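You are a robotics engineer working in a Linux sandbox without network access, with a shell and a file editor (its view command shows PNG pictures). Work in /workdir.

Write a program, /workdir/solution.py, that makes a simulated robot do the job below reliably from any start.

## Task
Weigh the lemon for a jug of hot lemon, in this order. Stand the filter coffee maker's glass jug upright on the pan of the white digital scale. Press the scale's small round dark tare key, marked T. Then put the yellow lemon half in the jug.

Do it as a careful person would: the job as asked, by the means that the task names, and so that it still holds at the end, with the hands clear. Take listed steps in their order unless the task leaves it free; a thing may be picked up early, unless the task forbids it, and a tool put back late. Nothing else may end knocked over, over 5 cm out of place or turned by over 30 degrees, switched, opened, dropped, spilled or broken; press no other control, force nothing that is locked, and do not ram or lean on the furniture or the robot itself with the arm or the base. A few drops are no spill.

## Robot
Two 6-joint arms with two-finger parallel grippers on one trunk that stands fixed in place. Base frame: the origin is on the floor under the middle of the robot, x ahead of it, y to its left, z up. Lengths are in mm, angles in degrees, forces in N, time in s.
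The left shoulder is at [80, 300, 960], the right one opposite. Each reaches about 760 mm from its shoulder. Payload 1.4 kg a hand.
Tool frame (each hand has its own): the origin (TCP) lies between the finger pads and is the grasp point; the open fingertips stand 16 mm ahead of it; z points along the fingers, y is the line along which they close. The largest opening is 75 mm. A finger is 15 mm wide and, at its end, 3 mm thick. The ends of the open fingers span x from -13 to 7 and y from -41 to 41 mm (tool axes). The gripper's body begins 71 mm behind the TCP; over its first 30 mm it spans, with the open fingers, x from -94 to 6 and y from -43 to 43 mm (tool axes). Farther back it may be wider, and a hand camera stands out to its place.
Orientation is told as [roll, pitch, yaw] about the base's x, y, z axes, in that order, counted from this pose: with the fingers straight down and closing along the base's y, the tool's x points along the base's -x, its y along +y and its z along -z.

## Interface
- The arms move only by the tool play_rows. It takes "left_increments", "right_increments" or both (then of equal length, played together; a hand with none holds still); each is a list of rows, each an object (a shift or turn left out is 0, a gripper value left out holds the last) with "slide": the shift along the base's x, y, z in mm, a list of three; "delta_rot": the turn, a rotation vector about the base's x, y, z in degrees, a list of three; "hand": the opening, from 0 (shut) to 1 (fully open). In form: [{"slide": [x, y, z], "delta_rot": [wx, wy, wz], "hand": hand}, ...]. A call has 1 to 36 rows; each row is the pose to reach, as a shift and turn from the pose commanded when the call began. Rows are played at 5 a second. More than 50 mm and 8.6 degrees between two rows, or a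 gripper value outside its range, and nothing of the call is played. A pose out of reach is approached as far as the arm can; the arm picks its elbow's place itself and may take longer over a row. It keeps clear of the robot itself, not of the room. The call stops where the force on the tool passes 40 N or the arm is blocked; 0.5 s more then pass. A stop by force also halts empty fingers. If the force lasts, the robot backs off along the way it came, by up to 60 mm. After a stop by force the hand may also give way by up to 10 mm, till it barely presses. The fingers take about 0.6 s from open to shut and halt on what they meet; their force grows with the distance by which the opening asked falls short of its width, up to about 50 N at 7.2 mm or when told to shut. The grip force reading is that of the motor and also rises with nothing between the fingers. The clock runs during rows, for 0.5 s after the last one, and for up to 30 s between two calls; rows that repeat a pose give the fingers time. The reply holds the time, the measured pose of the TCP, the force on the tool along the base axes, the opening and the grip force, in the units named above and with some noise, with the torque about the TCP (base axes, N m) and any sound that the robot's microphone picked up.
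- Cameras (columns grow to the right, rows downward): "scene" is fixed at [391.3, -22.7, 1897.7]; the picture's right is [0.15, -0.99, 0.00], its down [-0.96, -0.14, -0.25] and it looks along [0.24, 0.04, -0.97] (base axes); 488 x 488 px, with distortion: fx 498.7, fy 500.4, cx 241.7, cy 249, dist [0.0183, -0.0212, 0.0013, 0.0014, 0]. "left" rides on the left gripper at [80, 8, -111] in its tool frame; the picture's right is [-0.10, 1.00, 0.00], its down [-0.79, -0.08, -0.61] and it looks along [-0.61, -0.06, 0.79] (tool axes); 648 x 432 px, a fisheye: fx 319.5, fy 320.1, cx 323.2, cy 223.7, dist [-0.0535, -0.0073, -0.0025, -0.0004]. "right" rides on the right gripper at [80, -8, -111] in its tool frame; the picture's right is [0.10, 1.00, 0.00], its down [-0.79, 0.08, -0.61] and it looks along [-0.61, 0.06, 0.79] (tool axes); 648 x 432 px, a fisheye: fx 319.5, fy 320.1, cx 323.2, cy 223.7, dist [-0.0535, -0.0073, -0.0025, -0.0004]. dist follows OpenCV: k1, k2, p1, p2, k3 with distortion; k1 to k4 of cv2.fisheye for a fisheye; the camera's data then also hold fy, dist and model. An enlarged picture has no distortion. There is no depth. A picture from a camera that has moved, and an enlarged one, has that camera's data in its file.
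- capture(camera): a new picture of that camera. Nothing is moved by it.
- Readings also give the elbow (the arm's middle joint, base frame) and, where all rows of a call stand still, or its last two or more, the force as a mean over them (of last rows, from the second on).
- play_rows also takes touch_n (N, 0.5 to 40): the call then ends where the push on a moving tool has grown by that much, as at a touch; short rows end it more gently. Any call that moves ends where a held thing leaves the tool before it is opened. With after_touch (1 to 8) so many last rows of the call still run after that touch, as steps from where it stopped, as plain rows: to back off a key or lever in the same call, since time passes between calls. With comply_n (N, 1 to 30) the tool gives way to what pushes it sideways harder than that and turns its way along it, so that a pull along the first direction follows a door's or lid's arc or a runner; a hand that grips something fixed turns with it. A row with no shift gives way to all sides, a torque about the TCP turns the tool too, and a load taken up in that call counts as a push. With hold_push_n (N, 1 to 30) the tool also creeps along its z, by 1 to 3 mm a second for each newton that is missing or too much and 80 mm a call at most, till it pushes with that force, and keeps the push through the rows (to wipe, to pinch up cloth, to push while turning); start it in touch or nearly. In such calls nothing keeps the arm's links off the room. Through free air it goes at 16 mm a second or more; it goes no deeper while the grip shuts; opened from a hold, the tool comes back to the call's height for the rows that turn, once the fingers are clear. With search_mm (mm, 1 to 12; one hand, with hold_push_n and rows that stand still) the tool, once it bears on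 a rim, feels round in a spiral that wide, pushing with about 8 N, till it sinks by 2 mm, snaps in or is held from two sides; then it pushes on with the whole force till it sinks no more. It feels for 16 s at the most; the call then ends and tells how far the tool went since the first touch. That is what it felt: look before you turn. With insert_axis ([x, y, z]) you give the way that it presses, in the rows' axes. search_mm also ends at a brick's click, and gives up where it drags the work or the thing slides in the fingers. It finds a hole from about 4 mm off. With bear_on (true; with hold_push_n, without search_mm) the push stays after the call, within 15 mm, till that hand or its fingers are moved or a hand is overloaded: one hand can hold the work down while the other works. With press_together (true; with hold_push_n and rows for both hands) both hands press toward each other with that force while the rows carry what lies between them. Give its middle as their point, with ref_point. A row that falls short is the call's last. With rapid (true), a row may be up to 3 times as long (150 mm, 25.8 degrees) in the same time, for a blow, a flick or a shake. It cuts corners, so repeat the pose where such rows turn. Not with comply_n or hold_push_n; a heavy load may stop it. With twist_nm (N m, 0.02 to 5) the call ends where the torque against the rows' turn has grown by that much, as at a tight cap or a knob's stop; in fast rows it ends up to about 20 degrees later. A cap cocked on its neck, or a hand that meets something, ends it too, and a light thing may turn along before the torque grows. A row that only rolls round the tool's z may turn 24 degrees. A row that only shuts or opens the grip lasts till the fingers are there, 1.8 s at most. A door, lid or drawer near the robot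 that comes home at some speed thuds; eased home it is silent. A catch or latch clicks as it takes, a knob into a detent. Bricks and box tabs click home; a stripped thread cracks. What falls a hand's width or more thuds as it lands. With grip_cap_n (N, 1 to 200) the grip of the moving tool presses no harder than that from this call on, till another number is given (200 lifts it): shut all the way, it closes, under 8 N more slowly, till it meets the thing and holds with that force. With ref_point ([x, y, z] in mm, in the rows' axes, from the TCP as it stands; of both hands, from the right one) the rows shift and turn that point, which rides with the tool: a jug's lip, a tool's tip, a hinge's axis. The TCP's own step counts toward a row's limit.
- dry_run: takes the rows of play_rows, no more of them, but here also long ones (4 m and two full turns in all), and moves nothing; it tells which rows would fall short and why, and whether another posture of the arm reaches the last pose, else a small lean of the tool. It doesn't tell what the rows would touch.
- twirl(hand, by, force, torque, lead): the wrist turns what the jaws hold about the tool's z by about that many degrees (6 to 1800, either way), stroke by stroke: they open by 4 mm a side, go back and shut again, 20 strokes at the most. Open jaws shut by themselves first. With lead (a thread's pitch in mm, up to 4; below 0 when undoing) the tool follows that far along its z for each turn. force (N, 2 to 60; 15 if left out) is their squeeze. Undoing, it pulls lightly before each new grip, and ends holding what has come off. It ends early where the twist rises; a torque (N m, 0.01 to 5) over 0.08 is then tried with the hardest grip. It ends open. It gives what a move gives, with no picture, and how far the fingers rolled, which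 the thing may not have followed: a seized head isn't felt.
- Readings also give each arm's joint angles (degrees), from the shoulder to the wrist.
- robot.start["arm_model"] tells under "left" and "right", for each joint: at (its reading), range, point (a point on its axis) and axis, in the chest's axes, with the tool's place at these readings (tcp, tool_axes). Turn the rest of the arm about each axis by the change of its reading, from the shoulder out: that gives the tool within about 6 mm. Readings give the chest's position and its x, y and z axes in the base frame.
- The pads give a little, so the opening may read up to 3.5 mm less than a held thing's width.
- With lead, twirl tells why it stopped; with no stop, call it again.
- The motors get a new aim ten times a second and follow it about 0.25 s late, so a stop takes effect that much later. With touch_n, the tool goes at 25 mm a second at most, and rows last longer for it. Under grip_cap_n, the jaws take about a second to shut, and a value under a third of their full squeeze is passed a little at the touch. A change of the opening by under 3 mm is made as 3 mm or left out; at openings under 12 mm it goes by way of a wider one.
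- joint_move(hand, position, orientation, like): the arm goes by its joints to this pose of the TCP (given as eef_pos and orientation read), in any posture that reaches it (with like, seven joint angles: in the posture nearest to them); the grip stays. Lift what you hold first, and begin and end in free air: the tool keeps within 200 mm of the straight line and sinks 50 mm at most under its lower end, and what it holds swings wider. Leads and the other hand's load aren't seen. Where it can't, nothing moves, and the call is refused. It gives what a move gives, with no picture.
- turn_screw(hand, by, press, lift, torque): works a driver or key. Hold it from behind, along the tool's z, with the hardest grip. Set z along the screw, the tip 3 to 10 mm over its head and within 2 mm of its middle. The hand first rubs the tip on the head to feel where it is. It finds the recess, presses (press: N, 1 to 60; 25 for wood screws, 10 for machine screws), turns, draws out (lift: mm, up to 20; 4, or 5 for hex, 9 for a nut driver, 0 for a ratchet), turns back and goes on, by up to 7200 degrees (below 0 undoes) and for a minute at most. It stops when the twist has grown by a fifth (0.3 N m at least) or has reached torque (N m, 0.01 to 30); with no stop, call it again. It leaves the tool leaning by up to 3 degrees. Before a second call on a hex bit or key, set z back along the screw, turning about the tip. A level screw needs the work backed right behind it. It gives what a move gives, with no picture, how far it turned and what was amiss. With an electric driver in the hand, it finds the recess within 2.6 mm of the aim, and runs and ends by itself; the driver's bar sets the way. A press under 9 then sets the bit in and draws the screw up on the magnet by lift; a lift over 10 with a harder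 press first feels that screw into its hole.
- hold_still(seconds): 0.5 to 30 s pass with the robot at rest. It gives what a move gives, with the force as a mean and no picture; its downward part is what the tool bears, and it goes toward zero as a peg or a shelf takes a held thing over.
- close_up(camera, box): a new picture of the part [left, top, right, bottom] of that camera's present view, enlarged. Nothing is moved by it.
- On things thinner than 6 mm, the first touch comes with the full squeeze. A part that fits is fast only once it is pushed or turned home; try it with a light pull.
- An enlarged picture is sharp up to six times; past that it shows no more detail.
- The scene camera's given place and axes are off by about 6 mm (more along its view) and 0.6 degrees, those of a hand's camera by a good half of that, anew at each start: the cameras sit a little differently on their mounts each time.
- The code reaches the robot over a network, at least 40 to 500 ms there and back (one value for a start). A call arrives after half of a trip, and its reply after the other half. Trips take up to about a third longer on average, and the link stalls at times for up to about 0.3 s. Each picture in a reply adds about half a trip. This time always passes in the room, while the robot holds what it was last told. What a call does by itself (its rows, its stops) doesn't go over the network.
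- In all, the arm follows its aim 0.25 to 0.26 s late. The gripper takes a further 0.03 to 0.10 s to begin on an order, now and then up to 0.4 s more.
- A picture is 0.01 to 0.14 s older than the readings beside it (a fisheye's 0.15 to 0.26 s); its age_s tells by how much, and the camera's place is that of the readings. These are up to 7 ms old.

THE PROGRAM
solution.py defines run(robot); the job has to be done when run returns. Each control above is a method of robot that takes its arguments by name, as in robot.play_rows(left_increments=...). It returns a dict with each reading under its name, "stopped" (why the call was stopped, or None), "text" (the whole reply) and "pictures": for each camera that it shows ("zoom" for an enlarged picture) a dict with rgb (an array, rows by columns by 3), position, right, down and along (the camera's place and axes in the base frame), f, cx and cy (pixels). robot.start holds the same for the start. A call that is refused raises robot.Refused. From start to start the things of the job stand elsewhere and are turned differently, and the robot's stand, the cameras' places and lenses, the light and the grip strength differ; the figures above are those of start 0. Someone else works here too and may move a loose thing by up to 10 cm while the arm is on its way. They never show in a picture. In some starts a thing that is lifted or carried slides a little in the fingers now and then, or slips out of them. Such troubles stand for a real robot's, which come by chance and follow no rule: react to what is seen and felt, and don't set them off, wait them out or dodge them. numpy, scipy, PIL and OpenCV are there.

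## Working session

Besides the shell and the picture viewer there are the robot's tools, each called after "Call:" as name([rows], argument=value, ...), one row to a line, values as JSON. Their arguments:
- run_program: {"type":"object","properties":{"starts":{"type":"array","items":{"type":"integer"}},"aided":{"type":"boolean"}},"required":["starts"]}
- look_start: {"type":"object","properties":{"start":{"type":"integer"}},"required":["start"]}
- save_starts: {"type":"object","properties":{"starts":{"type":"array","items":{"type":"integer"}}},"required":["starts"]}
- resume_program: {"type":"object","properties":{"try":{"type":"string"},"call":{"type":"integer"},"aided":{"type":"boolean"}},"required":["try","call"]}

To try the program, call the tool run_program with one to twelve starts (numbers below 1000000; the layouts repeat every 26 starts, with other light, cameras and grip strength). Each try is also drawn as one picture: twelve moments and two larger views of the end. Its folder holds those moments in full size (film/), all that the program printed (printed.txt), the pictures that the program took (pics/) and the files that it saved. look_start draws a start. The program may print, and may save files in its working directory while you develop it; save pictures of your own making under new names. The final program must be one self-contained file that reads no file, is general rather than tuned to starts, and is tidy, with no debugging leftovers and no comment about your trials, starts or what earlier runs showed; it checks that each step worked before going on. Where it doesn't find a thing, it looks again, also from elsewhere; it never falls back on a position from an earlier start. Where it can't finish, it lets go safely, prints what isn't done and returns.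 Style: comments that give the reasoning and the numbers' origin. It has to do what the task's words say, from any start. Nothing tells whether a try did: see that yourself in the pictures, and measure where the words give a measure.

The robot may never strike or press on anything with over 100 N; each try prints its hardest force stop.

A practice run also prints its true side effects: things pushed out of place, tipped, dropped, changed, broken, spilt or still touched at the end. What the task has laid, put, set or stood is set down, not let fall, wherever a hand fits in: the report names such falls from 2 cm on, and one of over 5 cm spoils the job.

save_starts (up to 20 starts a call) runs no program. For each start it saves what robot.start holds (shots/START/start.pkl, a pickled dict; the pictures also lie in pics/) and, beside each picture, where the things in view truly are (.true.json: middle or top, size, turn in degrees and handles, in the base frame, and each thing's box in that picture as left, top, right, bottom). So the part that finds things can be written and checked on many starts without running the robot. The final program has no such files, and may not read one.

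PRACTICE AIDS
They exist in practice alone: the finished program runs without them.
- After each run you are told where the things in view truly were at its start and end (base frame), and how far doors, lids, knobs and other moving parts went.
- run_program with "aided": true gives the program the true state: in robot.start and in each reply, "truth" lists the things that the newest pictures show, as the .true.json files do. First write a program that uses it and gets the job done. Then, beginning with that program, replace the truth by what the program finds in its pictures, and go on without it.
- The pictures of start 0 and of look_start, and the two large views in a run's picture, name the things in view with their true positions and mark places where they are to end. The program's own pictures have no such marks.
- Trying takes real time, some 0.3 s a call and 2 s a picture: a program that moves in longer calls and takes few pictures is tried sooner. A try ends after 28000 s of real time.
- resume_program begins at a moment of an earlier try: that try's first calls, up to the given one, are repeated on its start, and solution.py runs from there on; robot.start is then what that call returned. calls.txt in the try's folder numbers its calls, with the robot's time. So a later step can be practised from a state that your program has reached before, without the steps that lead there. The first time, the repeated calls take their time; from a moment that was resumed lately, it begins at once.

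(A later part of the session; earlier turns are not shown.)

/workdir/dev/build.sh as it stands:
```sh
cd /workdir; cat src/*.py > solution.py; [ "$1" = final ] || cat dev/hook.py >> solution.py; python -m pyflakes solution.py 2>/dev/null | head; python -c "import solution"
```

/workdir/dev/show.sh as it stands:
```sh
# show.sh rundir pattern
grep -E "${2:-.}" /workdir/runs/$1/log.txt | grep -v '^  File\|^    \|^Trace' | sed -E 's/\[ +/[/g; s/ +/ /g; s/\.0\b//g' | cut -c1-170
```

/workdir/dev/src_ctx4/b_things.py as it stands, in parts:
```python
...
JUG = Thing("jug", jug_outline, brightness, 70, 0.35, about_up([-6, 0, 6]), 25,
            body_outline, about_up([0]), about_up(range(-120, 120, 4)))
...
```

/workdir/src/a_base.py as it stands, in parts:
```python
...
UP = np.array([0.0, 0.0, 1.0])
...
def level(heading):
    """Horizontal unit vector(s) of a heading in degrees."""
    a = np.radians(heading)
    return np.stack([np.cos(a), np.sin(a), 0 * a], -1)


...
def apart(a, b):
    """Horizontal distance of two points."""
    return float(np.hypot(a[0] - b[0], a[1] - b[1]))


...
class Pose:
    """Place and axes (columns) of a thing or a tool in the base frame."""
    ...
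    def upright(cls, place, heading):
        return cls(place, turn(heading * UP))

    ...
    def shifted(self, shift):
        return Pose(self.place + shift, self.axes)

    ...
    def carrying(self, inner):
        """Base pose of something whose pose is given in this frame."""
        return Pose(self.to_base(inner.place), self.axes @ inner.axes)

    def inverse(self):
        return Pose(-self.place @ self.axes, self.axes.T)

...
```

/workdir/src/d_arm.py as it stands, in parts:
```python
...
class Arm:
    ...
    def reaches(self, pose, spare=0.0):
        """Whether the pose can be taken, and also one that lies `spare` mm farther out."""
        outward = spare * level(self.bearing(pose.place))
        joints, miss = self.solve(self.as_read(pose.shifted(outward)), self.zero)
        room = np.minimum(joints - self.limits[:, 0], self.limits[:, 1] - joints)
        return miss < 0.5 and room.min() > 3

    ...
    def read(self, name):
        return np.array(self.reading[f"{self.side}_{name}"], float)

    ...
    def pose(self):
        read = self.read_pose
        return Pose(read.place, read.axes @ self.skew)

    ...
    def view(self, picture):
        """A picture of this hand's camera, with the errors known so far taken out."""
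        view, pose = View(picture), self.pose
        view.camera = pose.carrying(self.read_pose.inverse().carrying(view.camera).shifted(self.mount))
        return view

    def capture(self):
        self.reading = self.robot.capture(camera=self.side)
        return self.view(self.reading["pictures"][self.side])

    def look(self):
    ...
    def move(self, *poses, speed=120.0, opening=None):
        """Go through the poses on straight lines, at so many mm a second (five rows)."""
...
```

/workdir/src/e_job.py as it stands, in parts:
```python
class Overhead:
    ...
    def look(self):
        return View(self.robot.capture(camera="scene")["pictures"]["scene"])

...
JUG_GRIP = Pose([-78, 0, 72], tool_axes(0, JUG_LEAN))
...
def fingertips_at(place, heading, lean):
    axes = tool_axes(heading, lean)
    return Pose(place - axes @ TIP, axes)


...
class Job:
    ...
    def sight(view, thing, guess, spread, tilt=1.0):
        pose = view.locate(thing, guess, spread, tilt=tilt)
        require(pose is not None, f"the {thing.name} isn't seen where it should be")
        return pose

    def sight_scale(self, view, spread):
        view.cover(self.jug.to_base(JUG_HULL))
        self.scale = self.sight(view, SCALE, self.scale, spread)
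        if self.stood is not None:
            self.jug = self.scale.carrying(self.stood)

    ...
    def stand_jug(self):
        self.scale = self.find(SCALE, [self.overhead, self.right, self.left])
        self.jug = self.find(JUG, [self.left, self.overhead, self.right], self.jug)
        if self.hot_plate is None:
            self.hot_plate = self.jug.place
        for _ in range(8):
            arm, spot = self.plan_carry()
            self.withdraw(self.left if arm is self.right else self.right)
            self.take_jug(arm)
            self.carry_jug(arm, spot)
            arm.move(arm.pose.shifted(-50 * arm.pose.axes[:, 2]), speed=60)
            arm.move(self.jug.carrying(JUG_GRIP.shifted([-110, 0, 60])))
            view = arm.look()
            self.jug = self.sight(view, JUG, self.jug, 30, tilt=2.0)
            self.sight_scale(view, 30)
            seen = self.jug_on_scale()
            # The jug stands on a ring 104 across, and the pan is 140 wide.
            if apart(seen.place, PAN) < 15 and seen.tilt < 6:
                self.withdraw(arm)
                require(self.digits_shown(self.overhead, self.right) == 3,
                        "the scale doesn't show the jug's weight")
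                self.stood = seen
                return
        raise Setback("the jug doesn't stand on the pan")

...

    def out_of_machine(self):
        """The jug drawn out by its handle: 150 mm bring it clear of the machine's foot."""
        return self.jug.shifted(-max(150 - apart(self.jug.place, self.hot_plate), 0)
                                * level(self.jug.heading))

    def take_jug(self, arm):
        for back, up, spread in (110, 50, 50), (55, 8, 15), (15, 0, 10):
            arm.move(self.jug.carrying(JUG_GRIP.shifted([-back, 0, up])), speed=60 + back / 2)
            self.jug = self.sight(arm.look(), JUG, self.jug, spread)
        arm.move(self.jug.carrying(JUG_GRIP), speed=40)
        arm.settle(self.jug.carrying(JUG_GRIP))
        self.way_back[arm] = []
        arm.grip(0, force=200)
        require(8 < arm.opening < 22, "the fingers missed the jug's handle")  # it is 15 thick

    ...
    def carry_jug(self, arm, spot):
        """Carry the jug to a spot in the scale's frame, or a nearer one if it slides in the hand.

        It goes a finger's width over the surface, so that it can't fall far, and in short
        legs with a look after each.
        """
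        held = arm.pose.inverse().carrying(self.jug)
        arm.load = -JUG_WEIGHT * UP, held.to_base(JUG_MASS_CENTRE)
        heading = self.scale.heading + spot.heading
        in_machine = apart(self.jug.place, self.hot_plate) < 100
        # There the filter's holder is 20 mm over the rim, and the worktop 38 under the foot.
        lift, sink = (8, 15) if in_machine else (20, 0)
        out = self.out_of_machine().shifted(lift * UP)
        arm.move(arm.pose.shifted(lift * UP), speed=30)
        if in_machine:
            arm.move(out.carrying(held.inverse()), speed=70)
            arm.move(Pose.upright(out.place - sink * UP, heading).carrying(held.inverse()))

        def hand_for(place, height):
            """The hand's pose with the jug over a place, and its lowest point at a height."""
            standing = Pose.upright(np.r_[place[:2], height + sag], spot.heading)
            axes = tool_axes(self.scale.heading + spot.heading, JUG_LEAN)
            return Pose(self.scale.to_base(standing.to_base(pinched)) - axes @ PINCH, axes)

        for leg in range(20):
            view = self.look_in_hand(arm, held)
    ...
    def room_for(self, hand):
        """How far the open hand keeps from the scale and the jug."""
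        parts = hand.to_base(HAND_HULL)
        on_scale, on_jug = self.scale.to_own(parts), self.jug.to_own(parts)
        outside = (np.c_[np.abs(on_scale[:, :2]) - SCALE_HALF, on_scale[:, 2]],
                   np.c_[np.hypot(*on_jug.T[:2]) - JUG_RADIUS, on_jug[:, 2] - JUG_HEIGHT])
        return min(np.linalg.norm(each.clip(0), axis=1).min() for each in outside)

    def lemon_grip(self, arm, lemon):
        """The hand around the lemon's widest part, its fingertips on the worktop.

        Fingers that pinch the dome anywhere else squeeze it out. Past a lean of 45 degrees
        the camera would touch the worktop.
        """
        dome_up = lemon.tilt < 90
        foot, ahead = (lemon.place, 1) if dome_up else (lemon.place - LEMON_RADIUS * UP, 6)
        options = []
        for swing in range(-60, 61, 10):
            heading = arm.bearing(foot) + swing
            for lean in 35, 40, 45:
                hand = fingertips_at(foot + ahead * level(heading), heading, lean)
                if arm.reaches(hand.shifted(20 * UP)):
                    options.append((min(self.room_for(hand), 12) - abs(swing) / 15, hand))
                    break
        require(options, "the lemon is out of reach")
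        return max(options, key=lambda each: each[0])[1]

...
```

Call:
run_program(starts=[0,3,18,4], aided=true)

```text
start 0: the program ran to its end; ended at 2 s after 2 calls; force stops 0; side effects: none; picture: runs/019_start0/film.png
truly, at the start (base frame, mm): coffee jug middle [740.0, 251.0, 892.0], turned -168.0 degrees; kitchen scale pan top [678.0, -48.0, 808.0], turned -90.0 degrees; kitchen scale tare button middle [574.0, -103.0, 809.0], slid to -0.0 (shut 0.0, open 2.0); lemon half middle [717.0, -300.0, 803.0], turned 47.0 degrees; corner cupboard second drawer middle [643.0, -250.0, 678.0], slid to 0.0 (shut 0.0, open 266.0); coffee maker switch middle [714.0, 336.0, 814.0], turned to 0.0 degrees (shut 0.0, open 50.0); corner cupboard first drawer middle [643.0, 150.0, 678.0], slid to 0.0 (shut 0.0, open 266.0); kitchen scale middle [660.0, -48.0, 799.0], turned -90.0 degrees; coffee filter cone middle [764.0, 256.0, 1023.0], turned -148.0 degrees; filter coffee maker middle [789.0, 216.0, 944.0], turned -148.0 degrees
truly, at the end (base frame, mm): coffee jug middle [740.0, 251.0, 892.0], turned -168.0 degrees; kitchen scale pan top [678.0, -48.0, 808.0], turned -90.0 degrees; kitchen scale tare button middle [574.0, -103.0, 809.0], slid to -0.0 (shut 0.0, open 2.0); lemon half middle [717.0, -300.0, 803.0], turned 47.0 degrees; coffee maker switch middle [714.0, 336.0, 814.0], turned to 0.0 degrees (shut 0.0, open 50.0); coffee filter cone middle [764.0, 256.0, 1023.0], turned -148.0 degrees; corner cupboard second drawer middle [643.0, -250.0, 678.0], slid to 0.0 (shut 0.0, open 266.0); corner cupboard first drawer middle [643.0, 150.0, 678.0], slid to 0.0 (shut 0.0, open 266.0); filter coffee maker middle [789.0, 216.0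, 944.0], turned -148.0 degrees; kitchen scale middle [660.0, -48.0, 799.0], turned -90.0 degrees; mug middle [783.0, 247.0, 1228.0], turned -170.0 degrees; mug middle [783.0, 132.0, 1228.0], turned -170.0 degrees
truly, parts that move: kitchen scale tare button slides from 0 (shut) to 2 (open) mm: -0 at the start, -0 to -0 on the way, -0 at the end; corner cupboard second drawer slides from 0 (shut) to 266 (open) mm: 0 at the start, 0 to 0 on the way, 0 at the end; coffee maker switch turns from 0 (shut) to 50 (open) degrees: 0 at the start, 0 to 0 on the way, 0 at the end; corner cupboard first drawer slides from 0 (shut) to 266 (open) mm: 0 at the start, 0 to 0 on the way, 0 at the end
EXC KeyError('left_orientation')

start 3: the program ran to its end; ended at 2 s after 2 calls; force stops 0; side effects: none; picture: runs/019_start3/film.png
truly, at the start (base frame, mm): coffee jug middle [690.0, 251.0, 892.0], turned -168.0 degrees; kitchen scale pan top [628.0, -190.0, 808.0], turned -90.0 degrees; kitchen scale tare button middle [524.0, -245.0, 809.0], slid to -0.0 (shut 0.0, open 2.0); lemon half middle [710.0, -395.0, 803.0], turned 178.0 degrees; kitchen scale middle [610.0, -190.0, 799.0], turned -90.0 degrees; coffee maker switch middle [664.0, 336.0, 814.0], turned to 0.0 degrees (shut 0.0, open 50.0); corner cupboard second drawer middle [593.0, -250.0, 678.0], slid to 0.0 (shut 0.0, open 266.0); corner cupboard first drawer middle [593.0, 150.0, 678.0], slid to 0.0 (shut 0.0, open 266.0); coffee filter cone middle [714.0, 256.0, 1023.0], turned -148.0 degrees; filter coffee maker middle [739.0, 216.0, 944.0], turned -148.0 degrees
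truly, at the end (base frame, mm): coffee jug middle [690.0, 251.0, 892.0], turned -168.0 degrees; kitchen scale pan top [628.0, -190.0, 808.0], turned -90.0 degrees; kitchen scale tare button middle [524.0, -245.0, 809.0], slid to -0.0 (shut 0.0, open 2.0); lemon half middle [710.0, -395.0, 803.0], turned 178.0 degrees; kitchen scale middle [610.0, -190.0, 799.0], turned -90.0 degrees; coffee maker switch middle [664.0, 336.0, 814.0], turned to 0.0 degrees (shut 0.0, open 50.0); coffee filter cone middle [714.0, 256.0, 1023.0], turned -148.0 degrees; corner cupboard second drawer middle [593.0, -250.0, 678.0], slid to 0.0 (shut 0.0, open 266.0); filter coffee maker middle [739.0, 216.0, 944.0], turned -148.0 degrees; corner cupboard first drawer middle [593.0, 150.0, 678.0], slid to 0.0 (shut 0.0, open 266.0); mug middle [733.0, 247.0, 1228.0], turned -170.0 degrees; mug middle [733.0, 132.0, 1228.0], turned -170.0 degrees
truly, parts that move: kitchen scale tare button slides from 0 (shut) to 2 (open) mm: -0 at the start, -0 to -0 on the way, -0 at the end; coffee maker switch turns from 0 (shut) to 50 (open) degrees: 0 at the start, 0 to 0 on the way, 0 at the end; corner cupboard second drawer slides from 0 (shut) to 266 (open) mm: 0 at the start, 0 to 0 on the way, 0 at the end; corner cupboard first drawer slides from 0 (shut) to 266 (open) mm: 0 at the start, 0 to 0 on the way, 0 at the end
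EXC KeyError('left_orientation')

start 18: the program ran to its end; ended at 2 s after 2 calls; force stops 0; side effects: none; picture: runs/019_start18/film.png
truly, at the start (base frame, mm): coffee jug middle [740.0, 201.0, 892.0], turned -168.0 degrees; kitchen scale pan top [678.0, -312.0, 808.0], turned -90.0 degrees; kitchen scale tare button middle [574.0, -367.0, 809.0], slid to -0.0 (shut 0.0, open 2.0); lemon half middle [700.0, -477.0, 803.0], turned 17.0 degrees; kitchen scale middle [660.0, -312.0, 799.0], turned -90.0 degrees; corner cupboard second drawer middle [643.0, -300.0, 678.0], slid to 0.0 (shut 0.0, open 266.0); coffee maker switch middle [714.0, 286.0, 814.0], turned to 0.0 degrees (shut 0.0, open 50.0); corner cupboard first drawer middle [643.0, 100.0, 678.0], slid to 0.0 (shut 0.0, open 266.0); coffee filter cone middle [764.0, 206.0, 1023.0], turned -148.0 degrees; filter coffee maker middle [789.0, 166.0, 944.0], turned -148.0 degrees
truly, at the end (base frame, mm): coffee jug middle [740.0, 201.0, 892.0], turned -168.0 degrees; kitchen scale pan top [678.0, -312.0, 808.0], turned -90.0 degrees; kitchen scale tare button middle [574.0, -367.0, 809.0], slid to -0.0 (shut 0.0, open 2.0); lemon half middle [700.0, -477.0, 803.0], turned 17.0 degrees; kitchen scale middle [660.0, -312.0, 799.0], turned -90.0 degrees; coffee maker switch middle [714.0, 286.0, 814.0], turned to 0.0 degrees (shut 0.0, open 50.0); coffee filter cone middle [764.0, 206.0, 1023.0], turned -148.0 degrees; corner cupboard second drawer middle [643.0, -300.0, 678.0], slid to 0.0 (shut 0.0, open 266.0); filter coffee maker middle [789.0, 166.0, 944.0], turned -148.0 degrees; corner cupboard first drawer middle [643.0, 100.0, 678.0], slid to 0.0 (shut 0.0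, open 266.0); mug middle [783.0, 197.0, 1228.0], turned -170.0 degrees
truly, parts that move: kitchen scale tare button slides from 0 (shut) to 2 (open) mm: -0 at the start, -0 to -0 on the way, -0 at the end; corner cupboard second drawer slides from 0 (shut) to 266 (open) mm: 0 at the start, 0 to 0 on the way, 0 at the end; coffee maker switch turns from 0 (shut) to 50 (open) degrees: 0 at the start, 0 to 0 on the way, 0 at the end; corner cupboard first drawer slides from 0 (shut) to 266 (open) mm: 0 at the start, 0 to 0 on the way, 0 at the end
EXC KeyError('left_orientation')

start 4: the program ran to its end; ended at 2 s after 2 calls; force stops 0; side effects: none; picture: runs/019_start4/film.png
truly, at the start (base frame, mm): coffee jug middle [740.0, 251.0, 892.0], turned -168.0 degrees; kitchen scale pan top [678.0, -61.0, 808.0], turned -90.0 degrees; kitchen scale tare button middle [574.0, -116.0, 809.0], slid to -0.0 (shut 0.0, open 2.0); lemon half middle [692.0, -211.0, 803.0], turned -115.0 degrees; corner cupboard second drawer middle [643.0, -250.0, 678.0], slid to 0.0 (shut 0.0, open 266.0); coffee maker switch middle [714.0, 336.0, 814.0], turned to 0.0 degrees (shut 0.0, open 50.0); corner cupboard first drawer middle [643.0, 150.0, 678.0], slid to 0.0 (shut 0.0, open 266.0); kitchen scale middle [660.0, -61.0, 799.0], turned -90.0 degrees; coffee filter cone middle [764.0, 256.0, 1023.0], turned -148.0 degrees; filter coffee maker middle [789.0, 216.0, 944.0], turned -148.0 degrees
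truly, at the end (base frame, mm): coffee jug middle [740.0, 251.0, 892.0], turned -168.0 degrees; kitchen scale pan top [678.0, -61.0, 808.0], turned -90.0 degrees; kitchen scale tare button middle [574.0, -116.0, 809.0], slid to -0.0 (shut 0.0, open 2.0); lemon half middle [692.0, -211.0, 803.0], turned -115.0 degrees; coffee maker switch middle [714.0, 336.0, 814.0], turned to 0.0 degrees (shut 0.0, open 50.0); coffee filter cone middle [764.0, 256.0, 1023.0], turned -148.0 degrees; corner cupboard second drawer middle [643.0, -250.0, 678.0], slid to 0.0 (shut 0.0, open 266.0); corner cupboard first drawer middle [643.0, 150.0, 678.0], slid to 0.0 (shut 0.0, open 266.0); filter coffee maker middle [789.0, 216.0, 944.0], turned -148.0 degrees; kitchen scale middle [660.0, -61.0, 799.0], turned -90.0 degrees; mug middle [783.0, 247.0, 1228.0], turned -170.0 degrees; mug middle [783.0, 132.0, 1228.0], turned -170.0 degrees
truly, parts that move: kitchen scale tare button slides from 0 (shut) to 2 (open) mm: -0 at the start, -0 to -0 on the way, -0 at the end; corner cupboard second drawer slides from 0 (shut) to 266 (open) mm: 0 at the start, 0 to 0 on the way, 0 at the end; coffee maker switch turns from 0 (shut) to 50 (open) degrees: 0 at the start, 0 to 0 on the way, 0 at the end; corner cupboard first drawer slides from 0 (shut) to 266 (open) mm: 0 at the start, 0 to 0 on the way, 0 at the end
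EXC KeyError('left_orientation')
```

```bash
cd /workdir && python - <<'E'
p='src/d_arm.py'; s=open(p).read()
s=s.replace('''        self.reading = self.robot.capture(camera=self.side)
        return self.view(self.reading["pictures"][self.side])
''','''        return self.view(self.robot.capture(camera=self.side)["pictures"][self.side])
''')
open(p,'w').write(s)
E
sh dev/build.sh; rm -rf runs/019*
```

```text
(no output)
```

Call:
run_program(starts=[18], aided=true)

```text
start 18: the program ran to its end; ended at 182 s after 123 calls; force stops 0; side effects: none; picture: runs/020_start18/film.png
truly, at the start (base frame, mm): coffee jug middle [740.0, 201.0, 892.0], turned -168.0 degrees; kitchen scale pan top [678.0, -312.0, 808.0], turned -90.0 degrees; kitchen scale tare button middle [574.0, -367.0, 809.0], slid to -0.0 (shut 0.0, open 2.0); lemon half middle [700.0, -477.0, 803.0], turned 17.0 degrees; kitchen scale middle [660.0, -312.0, 799.0], turned -90.0 degrees; corner cupboard second drawer middle [643.0, -300.0, 678.0], slid to 0.0 (shut 0.0, open 266.0); coffee maker switch middle [714.0, 286.0, 814.0], turned to 0.0 degrees (shut 0.0, open 50.0); corner cupboard first drawer middle [643.0, 100.0, 678.0], slid to 0.0 (shut 0.0, open 266.0); coffee filter cone middle [764.0, 206.0, 1023.0], turned -148.0 degrees; filter coffee maker middle [789.0, 166.0, 944.0], turned -148.0 degrees
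truly, at the end (base frame, mm): coffee jug middle [659.0, -302.0, 872.0], turned 153.0 degrees; kitchen scale pan top [678.0, -312.0, 808.0], turned -90.0 degrees; kitchen scale tare button middle [574.0, -367.0, 809.0], slid to -0.0 (shut 0.0, open 2.0); lemon half middle [675.0, -314.0, 825.0], turned 51.0 degrees; coffee maker switch middle [714.0, 286.0, 814.0], turned to 0.0 degrees (shut 0.0, open 50.0); coffee filter cone middle [764.0, 206.0, 1023.0], turned -148.0 degrees; kitchen scale middle [660.0, -312.0, 799.0], turned -90.0 degrees; filter coffee maker middle [789.0, 166.0, 944.0], turned -148.0 degrees; corner cupboard first drawer middle [643.0, 100.0, 678.0], slid to 0.0 (shut 0.0, open 266.0); corner cupboard second drawer middle [643.0, -300.0, 678.0], slid to 0.0 (shut 0.0, open 266.0); mug middle [783.0, 197.0, 1228.0], turned -170.0 degrees
truly, parts that move: kitchen scale tare button slides from 0 (shut) to 2 (open) mm: -0 at the start, -0 to 2 on the way, -0 at the end; corner cupboard second drawer slides from 0 (shut) to 266 (open) mm: 0 at the start, 0 to 0 on the way, 0 at the end; coffee maker switch turns from 0 (shut) to 50 (open) degrees: 0 at the start, 0 to 0 on the way, 0 at the end; corner cupboard first drawer slides from 0 (shut) to 266 (open) mm: 0 at the start, 0 to 0 on the way, 0 at the end
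Setback in putting the lemon in the jug: the lemon is out of reach
Done: the jug stands on the tared scale, with the lemon in it.
```

```bash
cd /workdir && sh dev/show.sh 020_start18 'REL|SET|REFUGE|INJUG|digits|heard|STOP|lemon|grip' | cut -c1-150
```

```text
l grip #17 t23.6 [683.6 188.5 903.6] h 10 0 F [-3.8 0.4 1. ] g 12.5 53.4
 REL [-54.7 479.8 20.3] tilt 2.6 true [-39.6 488. ] low 12 mid 13 tilt 1
 REL [-38. 378.6 2.1] tilt 2.6 true [-27.2 388.9] low -5 mid -4 tilt 0
 REL [-22.7 280. 3.4] tilt 3.8 true [-16.2 289.9] low -7 mid -6 tilt 1
 REL [-3. 193.2 2.1] tilt 2.9 true [-1.2 204.9] low -9 mid -7 tilt 1
 REL [-8.1 196. -6.7] tilt 3.1 true [-6.2 208.9] low -19 mid -16 tilt 1
l grip #31 t46.5 [585.7 -77.1 869.9] h -28 0 F [-4.2 3.8 1.3] g 13.3 10.7
l grip #34 t51.5 [586. -75.4 868.4] h -28 75 F [-0.3 0.3 0.4] g 74.9 0
 REL [-1.2 199.4 -19.2] tilt 0.9 true [0.8 203.9] low -18 mid -18 tilt 0
r grip #48 t74.7 [596.5 -73. 856.4] h -28 0 F [-5.3 -3.8 0.7] g 12.5 52.4
 REL [13.8 207.9 -10.8] tilt 1.2 true [2.6 205.5] low 1 mid 2 tilt 0
 REL [1.3 204.1 31.4] tilt 1.8 true [2.6 203.5] low 26 mid 28 tilt 1
 REL [9.2 106.6 14.1] tilt 2.3 true [10. 105.3] low 11 mid 13 tilt 1
 REL [11.7 72.4 15.4] tilt 2.7 true [13. 70.3] low 12 mid 14 tilt 1
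 REL [18.9 -0.1 12.9] tilt 1.4 true [21. -2.7] low 12 mid 15 tilt 2
r grip #60 t92.3 [616.7 -280.3 875.2] h -25 0 F [0.2 0.2 0.2] g 12.9 11
r grip #63 t97.4 [616. -281.2 874. ] h -25 75 F [0.7 -0.1 -0.1] g 74.9 0
 REL [20.3 0.4 -1.7] tilt 0.4 true [22.2 -1.4] low 0 mid 0 tilt 0
 digits 71 3
 79 heard: click
 digits 82 1
 INJUG False 87 true [700, -477, 803] 17 tilt 0
 see #89 v38 lemon 0.89 [709.2 -474.7 782.2] h -1.2 tilt 0 true [700, -477, 803] 17 tilt 0 
SETBACK the lemon is out of reach
 INJUG False 91 true [700, -477, 803] 17 tilt 0
 see #93 v41 lemon 0.90 [708.4 -474. 783.2] h 2 tilt 0 true [700, -477, 803] 17 tilt 0 
 see #95 v42 lemon 0.92 [702.8 -478.8 787. ] h 5.9 tilt 0.2 true [700, -477, 803] 17 tilt 0 
 see #97 v43 lemon 0.88 [702.2 -478.6 787.7] h 5.4 tilt 0.3 true [700, -477, 803] 17 tilt 0 
 see #100 v44 lemon 0.79 [703.8 -478.2 787. ] h 6.8 tilt 0.4 true [700, -477, 803] 17 tilt 0 
 see #102 v45 lemon 0.78 [704.1 -478.7 787. ] h 9.3 tilt 0.6 true [700, -477, 803] 17 tilt 0 
r grip #105 t156.9 [699.5 -477.8 802.8] h -15 0 F [-0.9 0. 5. ] g 49.9 7.9
 115 heard: thud
r grip #115 t172.3 [677.7 -316. 927.5] h 20 60 F [2.8 0.2 2.2] g 59.7 0.2
 INJUG True 121 true [675, -314, 825] 51 tilt 0
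 digits 123 2
```

View /workdir/runs/020_start18/film.png

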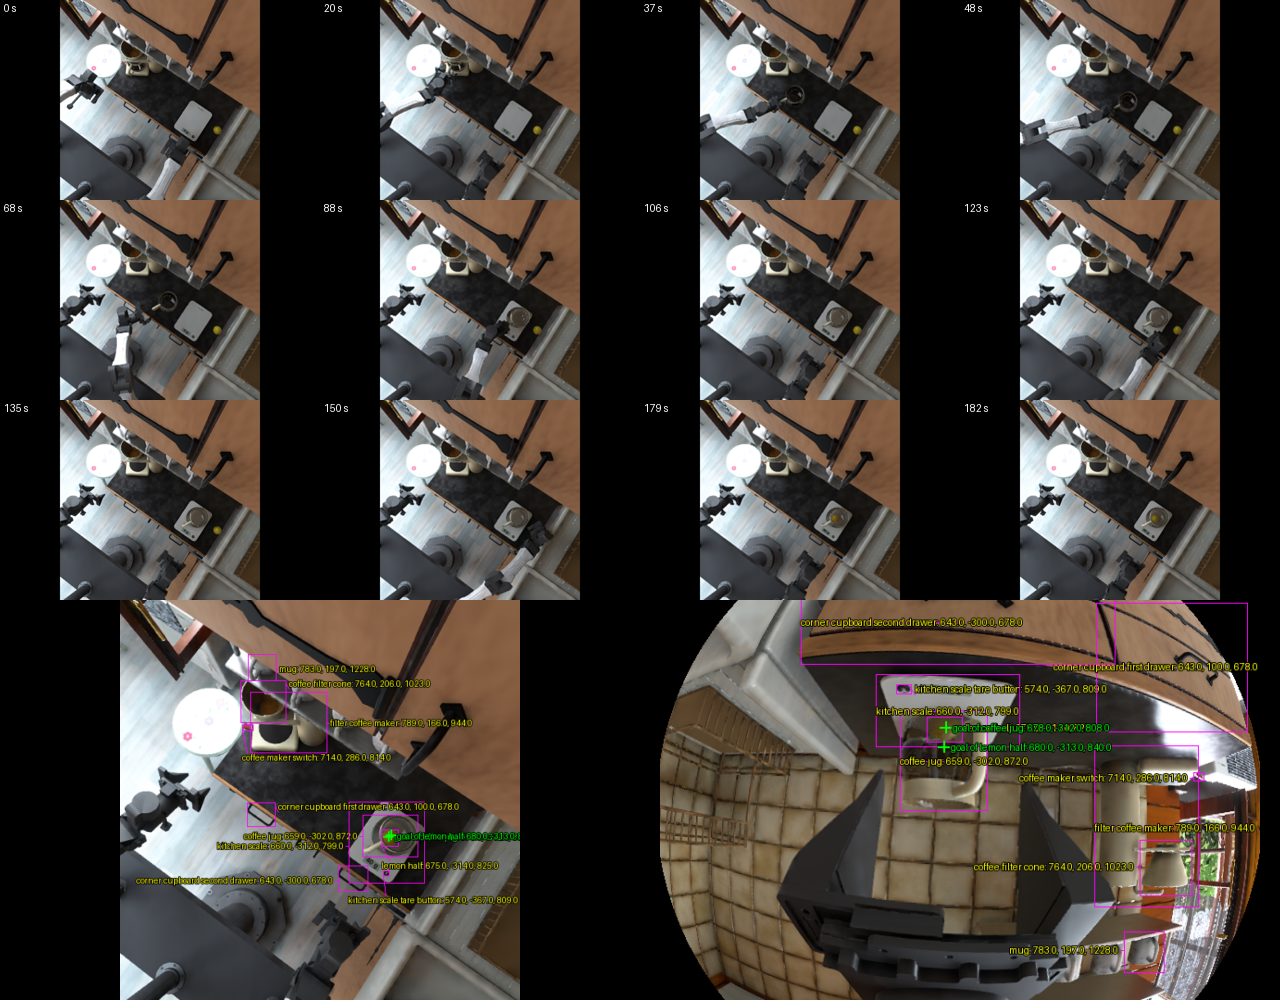

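```bash
cd /workdir && python - <<'E'
p='src/e_job.py'; s=open(p).read()
s=s.replace('''            for lean in 35, 40, 45:
                hand = fingertips_at(foot + ahead * level(heading), heading, lean)
                if arm.reaches(hand.shifted(20 * UP)):
                    options.append((min(self.room_for(hand), 12) - abs(swing) / 15, hand))
                    break
''','''            for lean in 35, 40, 44, 47, 50:
                hand = fingertips_at(foot + ahead * level(heading), heading, lean)
                if arm.reaches(hand, spare=4):
                    merit = min(self.room_for(hand), 12) - abs(swing) / 15 - max(lean - 44, 0)
                    options.append((merit, hand))
                    break
''')
s=s.replace("Past a lean of 45 degrees\n        the camera would touch the worktop.","At a lean of 50 degrees\n        the camera, which hangs under the hand, comes down to the worktop.")
s=s.replace('''            self.jug = self.sight(arm.look(), JUG, self.jug, spread)
        arm.move(self.jug.carrying(JUG_GRIP), speed=40)''','''            view = arm.look()
            self.jug = self.sight(view, JUG, self.jug, spread)
            if up > 40 and not self.in_machine():
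                self.sight_scale(view, spread)
        arm.move(self.jug.carrying(JUG_GRIP), speed=40)''')
s=s.replace('''        in_machine = apart(self.jug.place, self.hot_plate) < 100
        # There the filter's holder is 20 mm over the rim, and the worktop 38 under the foot.
        lift, sink = (8, 15) if in_machine else (20, 0)
        out = self.out_of_machine().shifted(lift * UP)
        arm.move(arm.pose.shifted(lift * UP), speed=30)
        if in_machine:
            arm.move(out.carrying(held.inverse()), speed=70)
            arm.move(Pose.upright(out.place - sink * UP, heading).carrying(held.inverse()))
''','''        if self.in_machine():
            # The filter's holder is 20 mm over the rim, and the worktop 38 under the foot.
            out = self.out_of_machine().shifted(8 * UP)
            arm.move(arm.pose.shifted(8 * UP), speed=30)
            arm.move(out.carrying(held.inverse()), speed=70)
            arm.move(Pose.upright(out.place - 15 * UP, heading).carrying(held.inverse()))
        else:
            arm.move(arm.pose.shifted(20 * UP), speed=30)
''')
s=s.replace('''    def out_of_machine(self):''','''    def in_machine(self):
        return apart(self.jug.place, self.hot_plate) < 100

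    def out_of_machine(self):''')
open(p,'w').write(s)
E
sh dev/build.sh
cat > dev/sum.py <<'E'
import sys,glob,re,pickle,numpy as np
for d in sorted(glob.glob(f'/workdir/runs/{sys.argv[1]}_*'),key=lambda x:int(x.split('start')[1])):
    L=open(d+'/log.txt').read().split('\n'); o=[]
    sh={}
    for l in L:
        m=re.match(r'  see #(\d+) v(\d+) (\w+) ([\d.]+)',l)
        if m: sh.setdefault(m[3],[]).append(float(m[4]))
        if l.startswith('SETBACK') or l.startswith('REFUGE') or 'heard' in l or 'NONE' in l: o.append(re.sub(r'\s+',' ',l.replace('heard: ','').replace('SETBACK','!'))[:70].strip())
        m=re.match(r'(\w) grip #(\d+).*\] h \S+ (\S+) F.* g (\S+) (\S+)',l)
        if m and m[3]=='0' and not(9.5<float(m[5])<12 and float(m[4])<20): o.append(f'{m[1]}g#{m[2]}:{m[4]}')
    print(d.split('start')[1],{k:min(v) for k,v in sh.items()},' | '.join(o))
E
```

```text
(no output)
```

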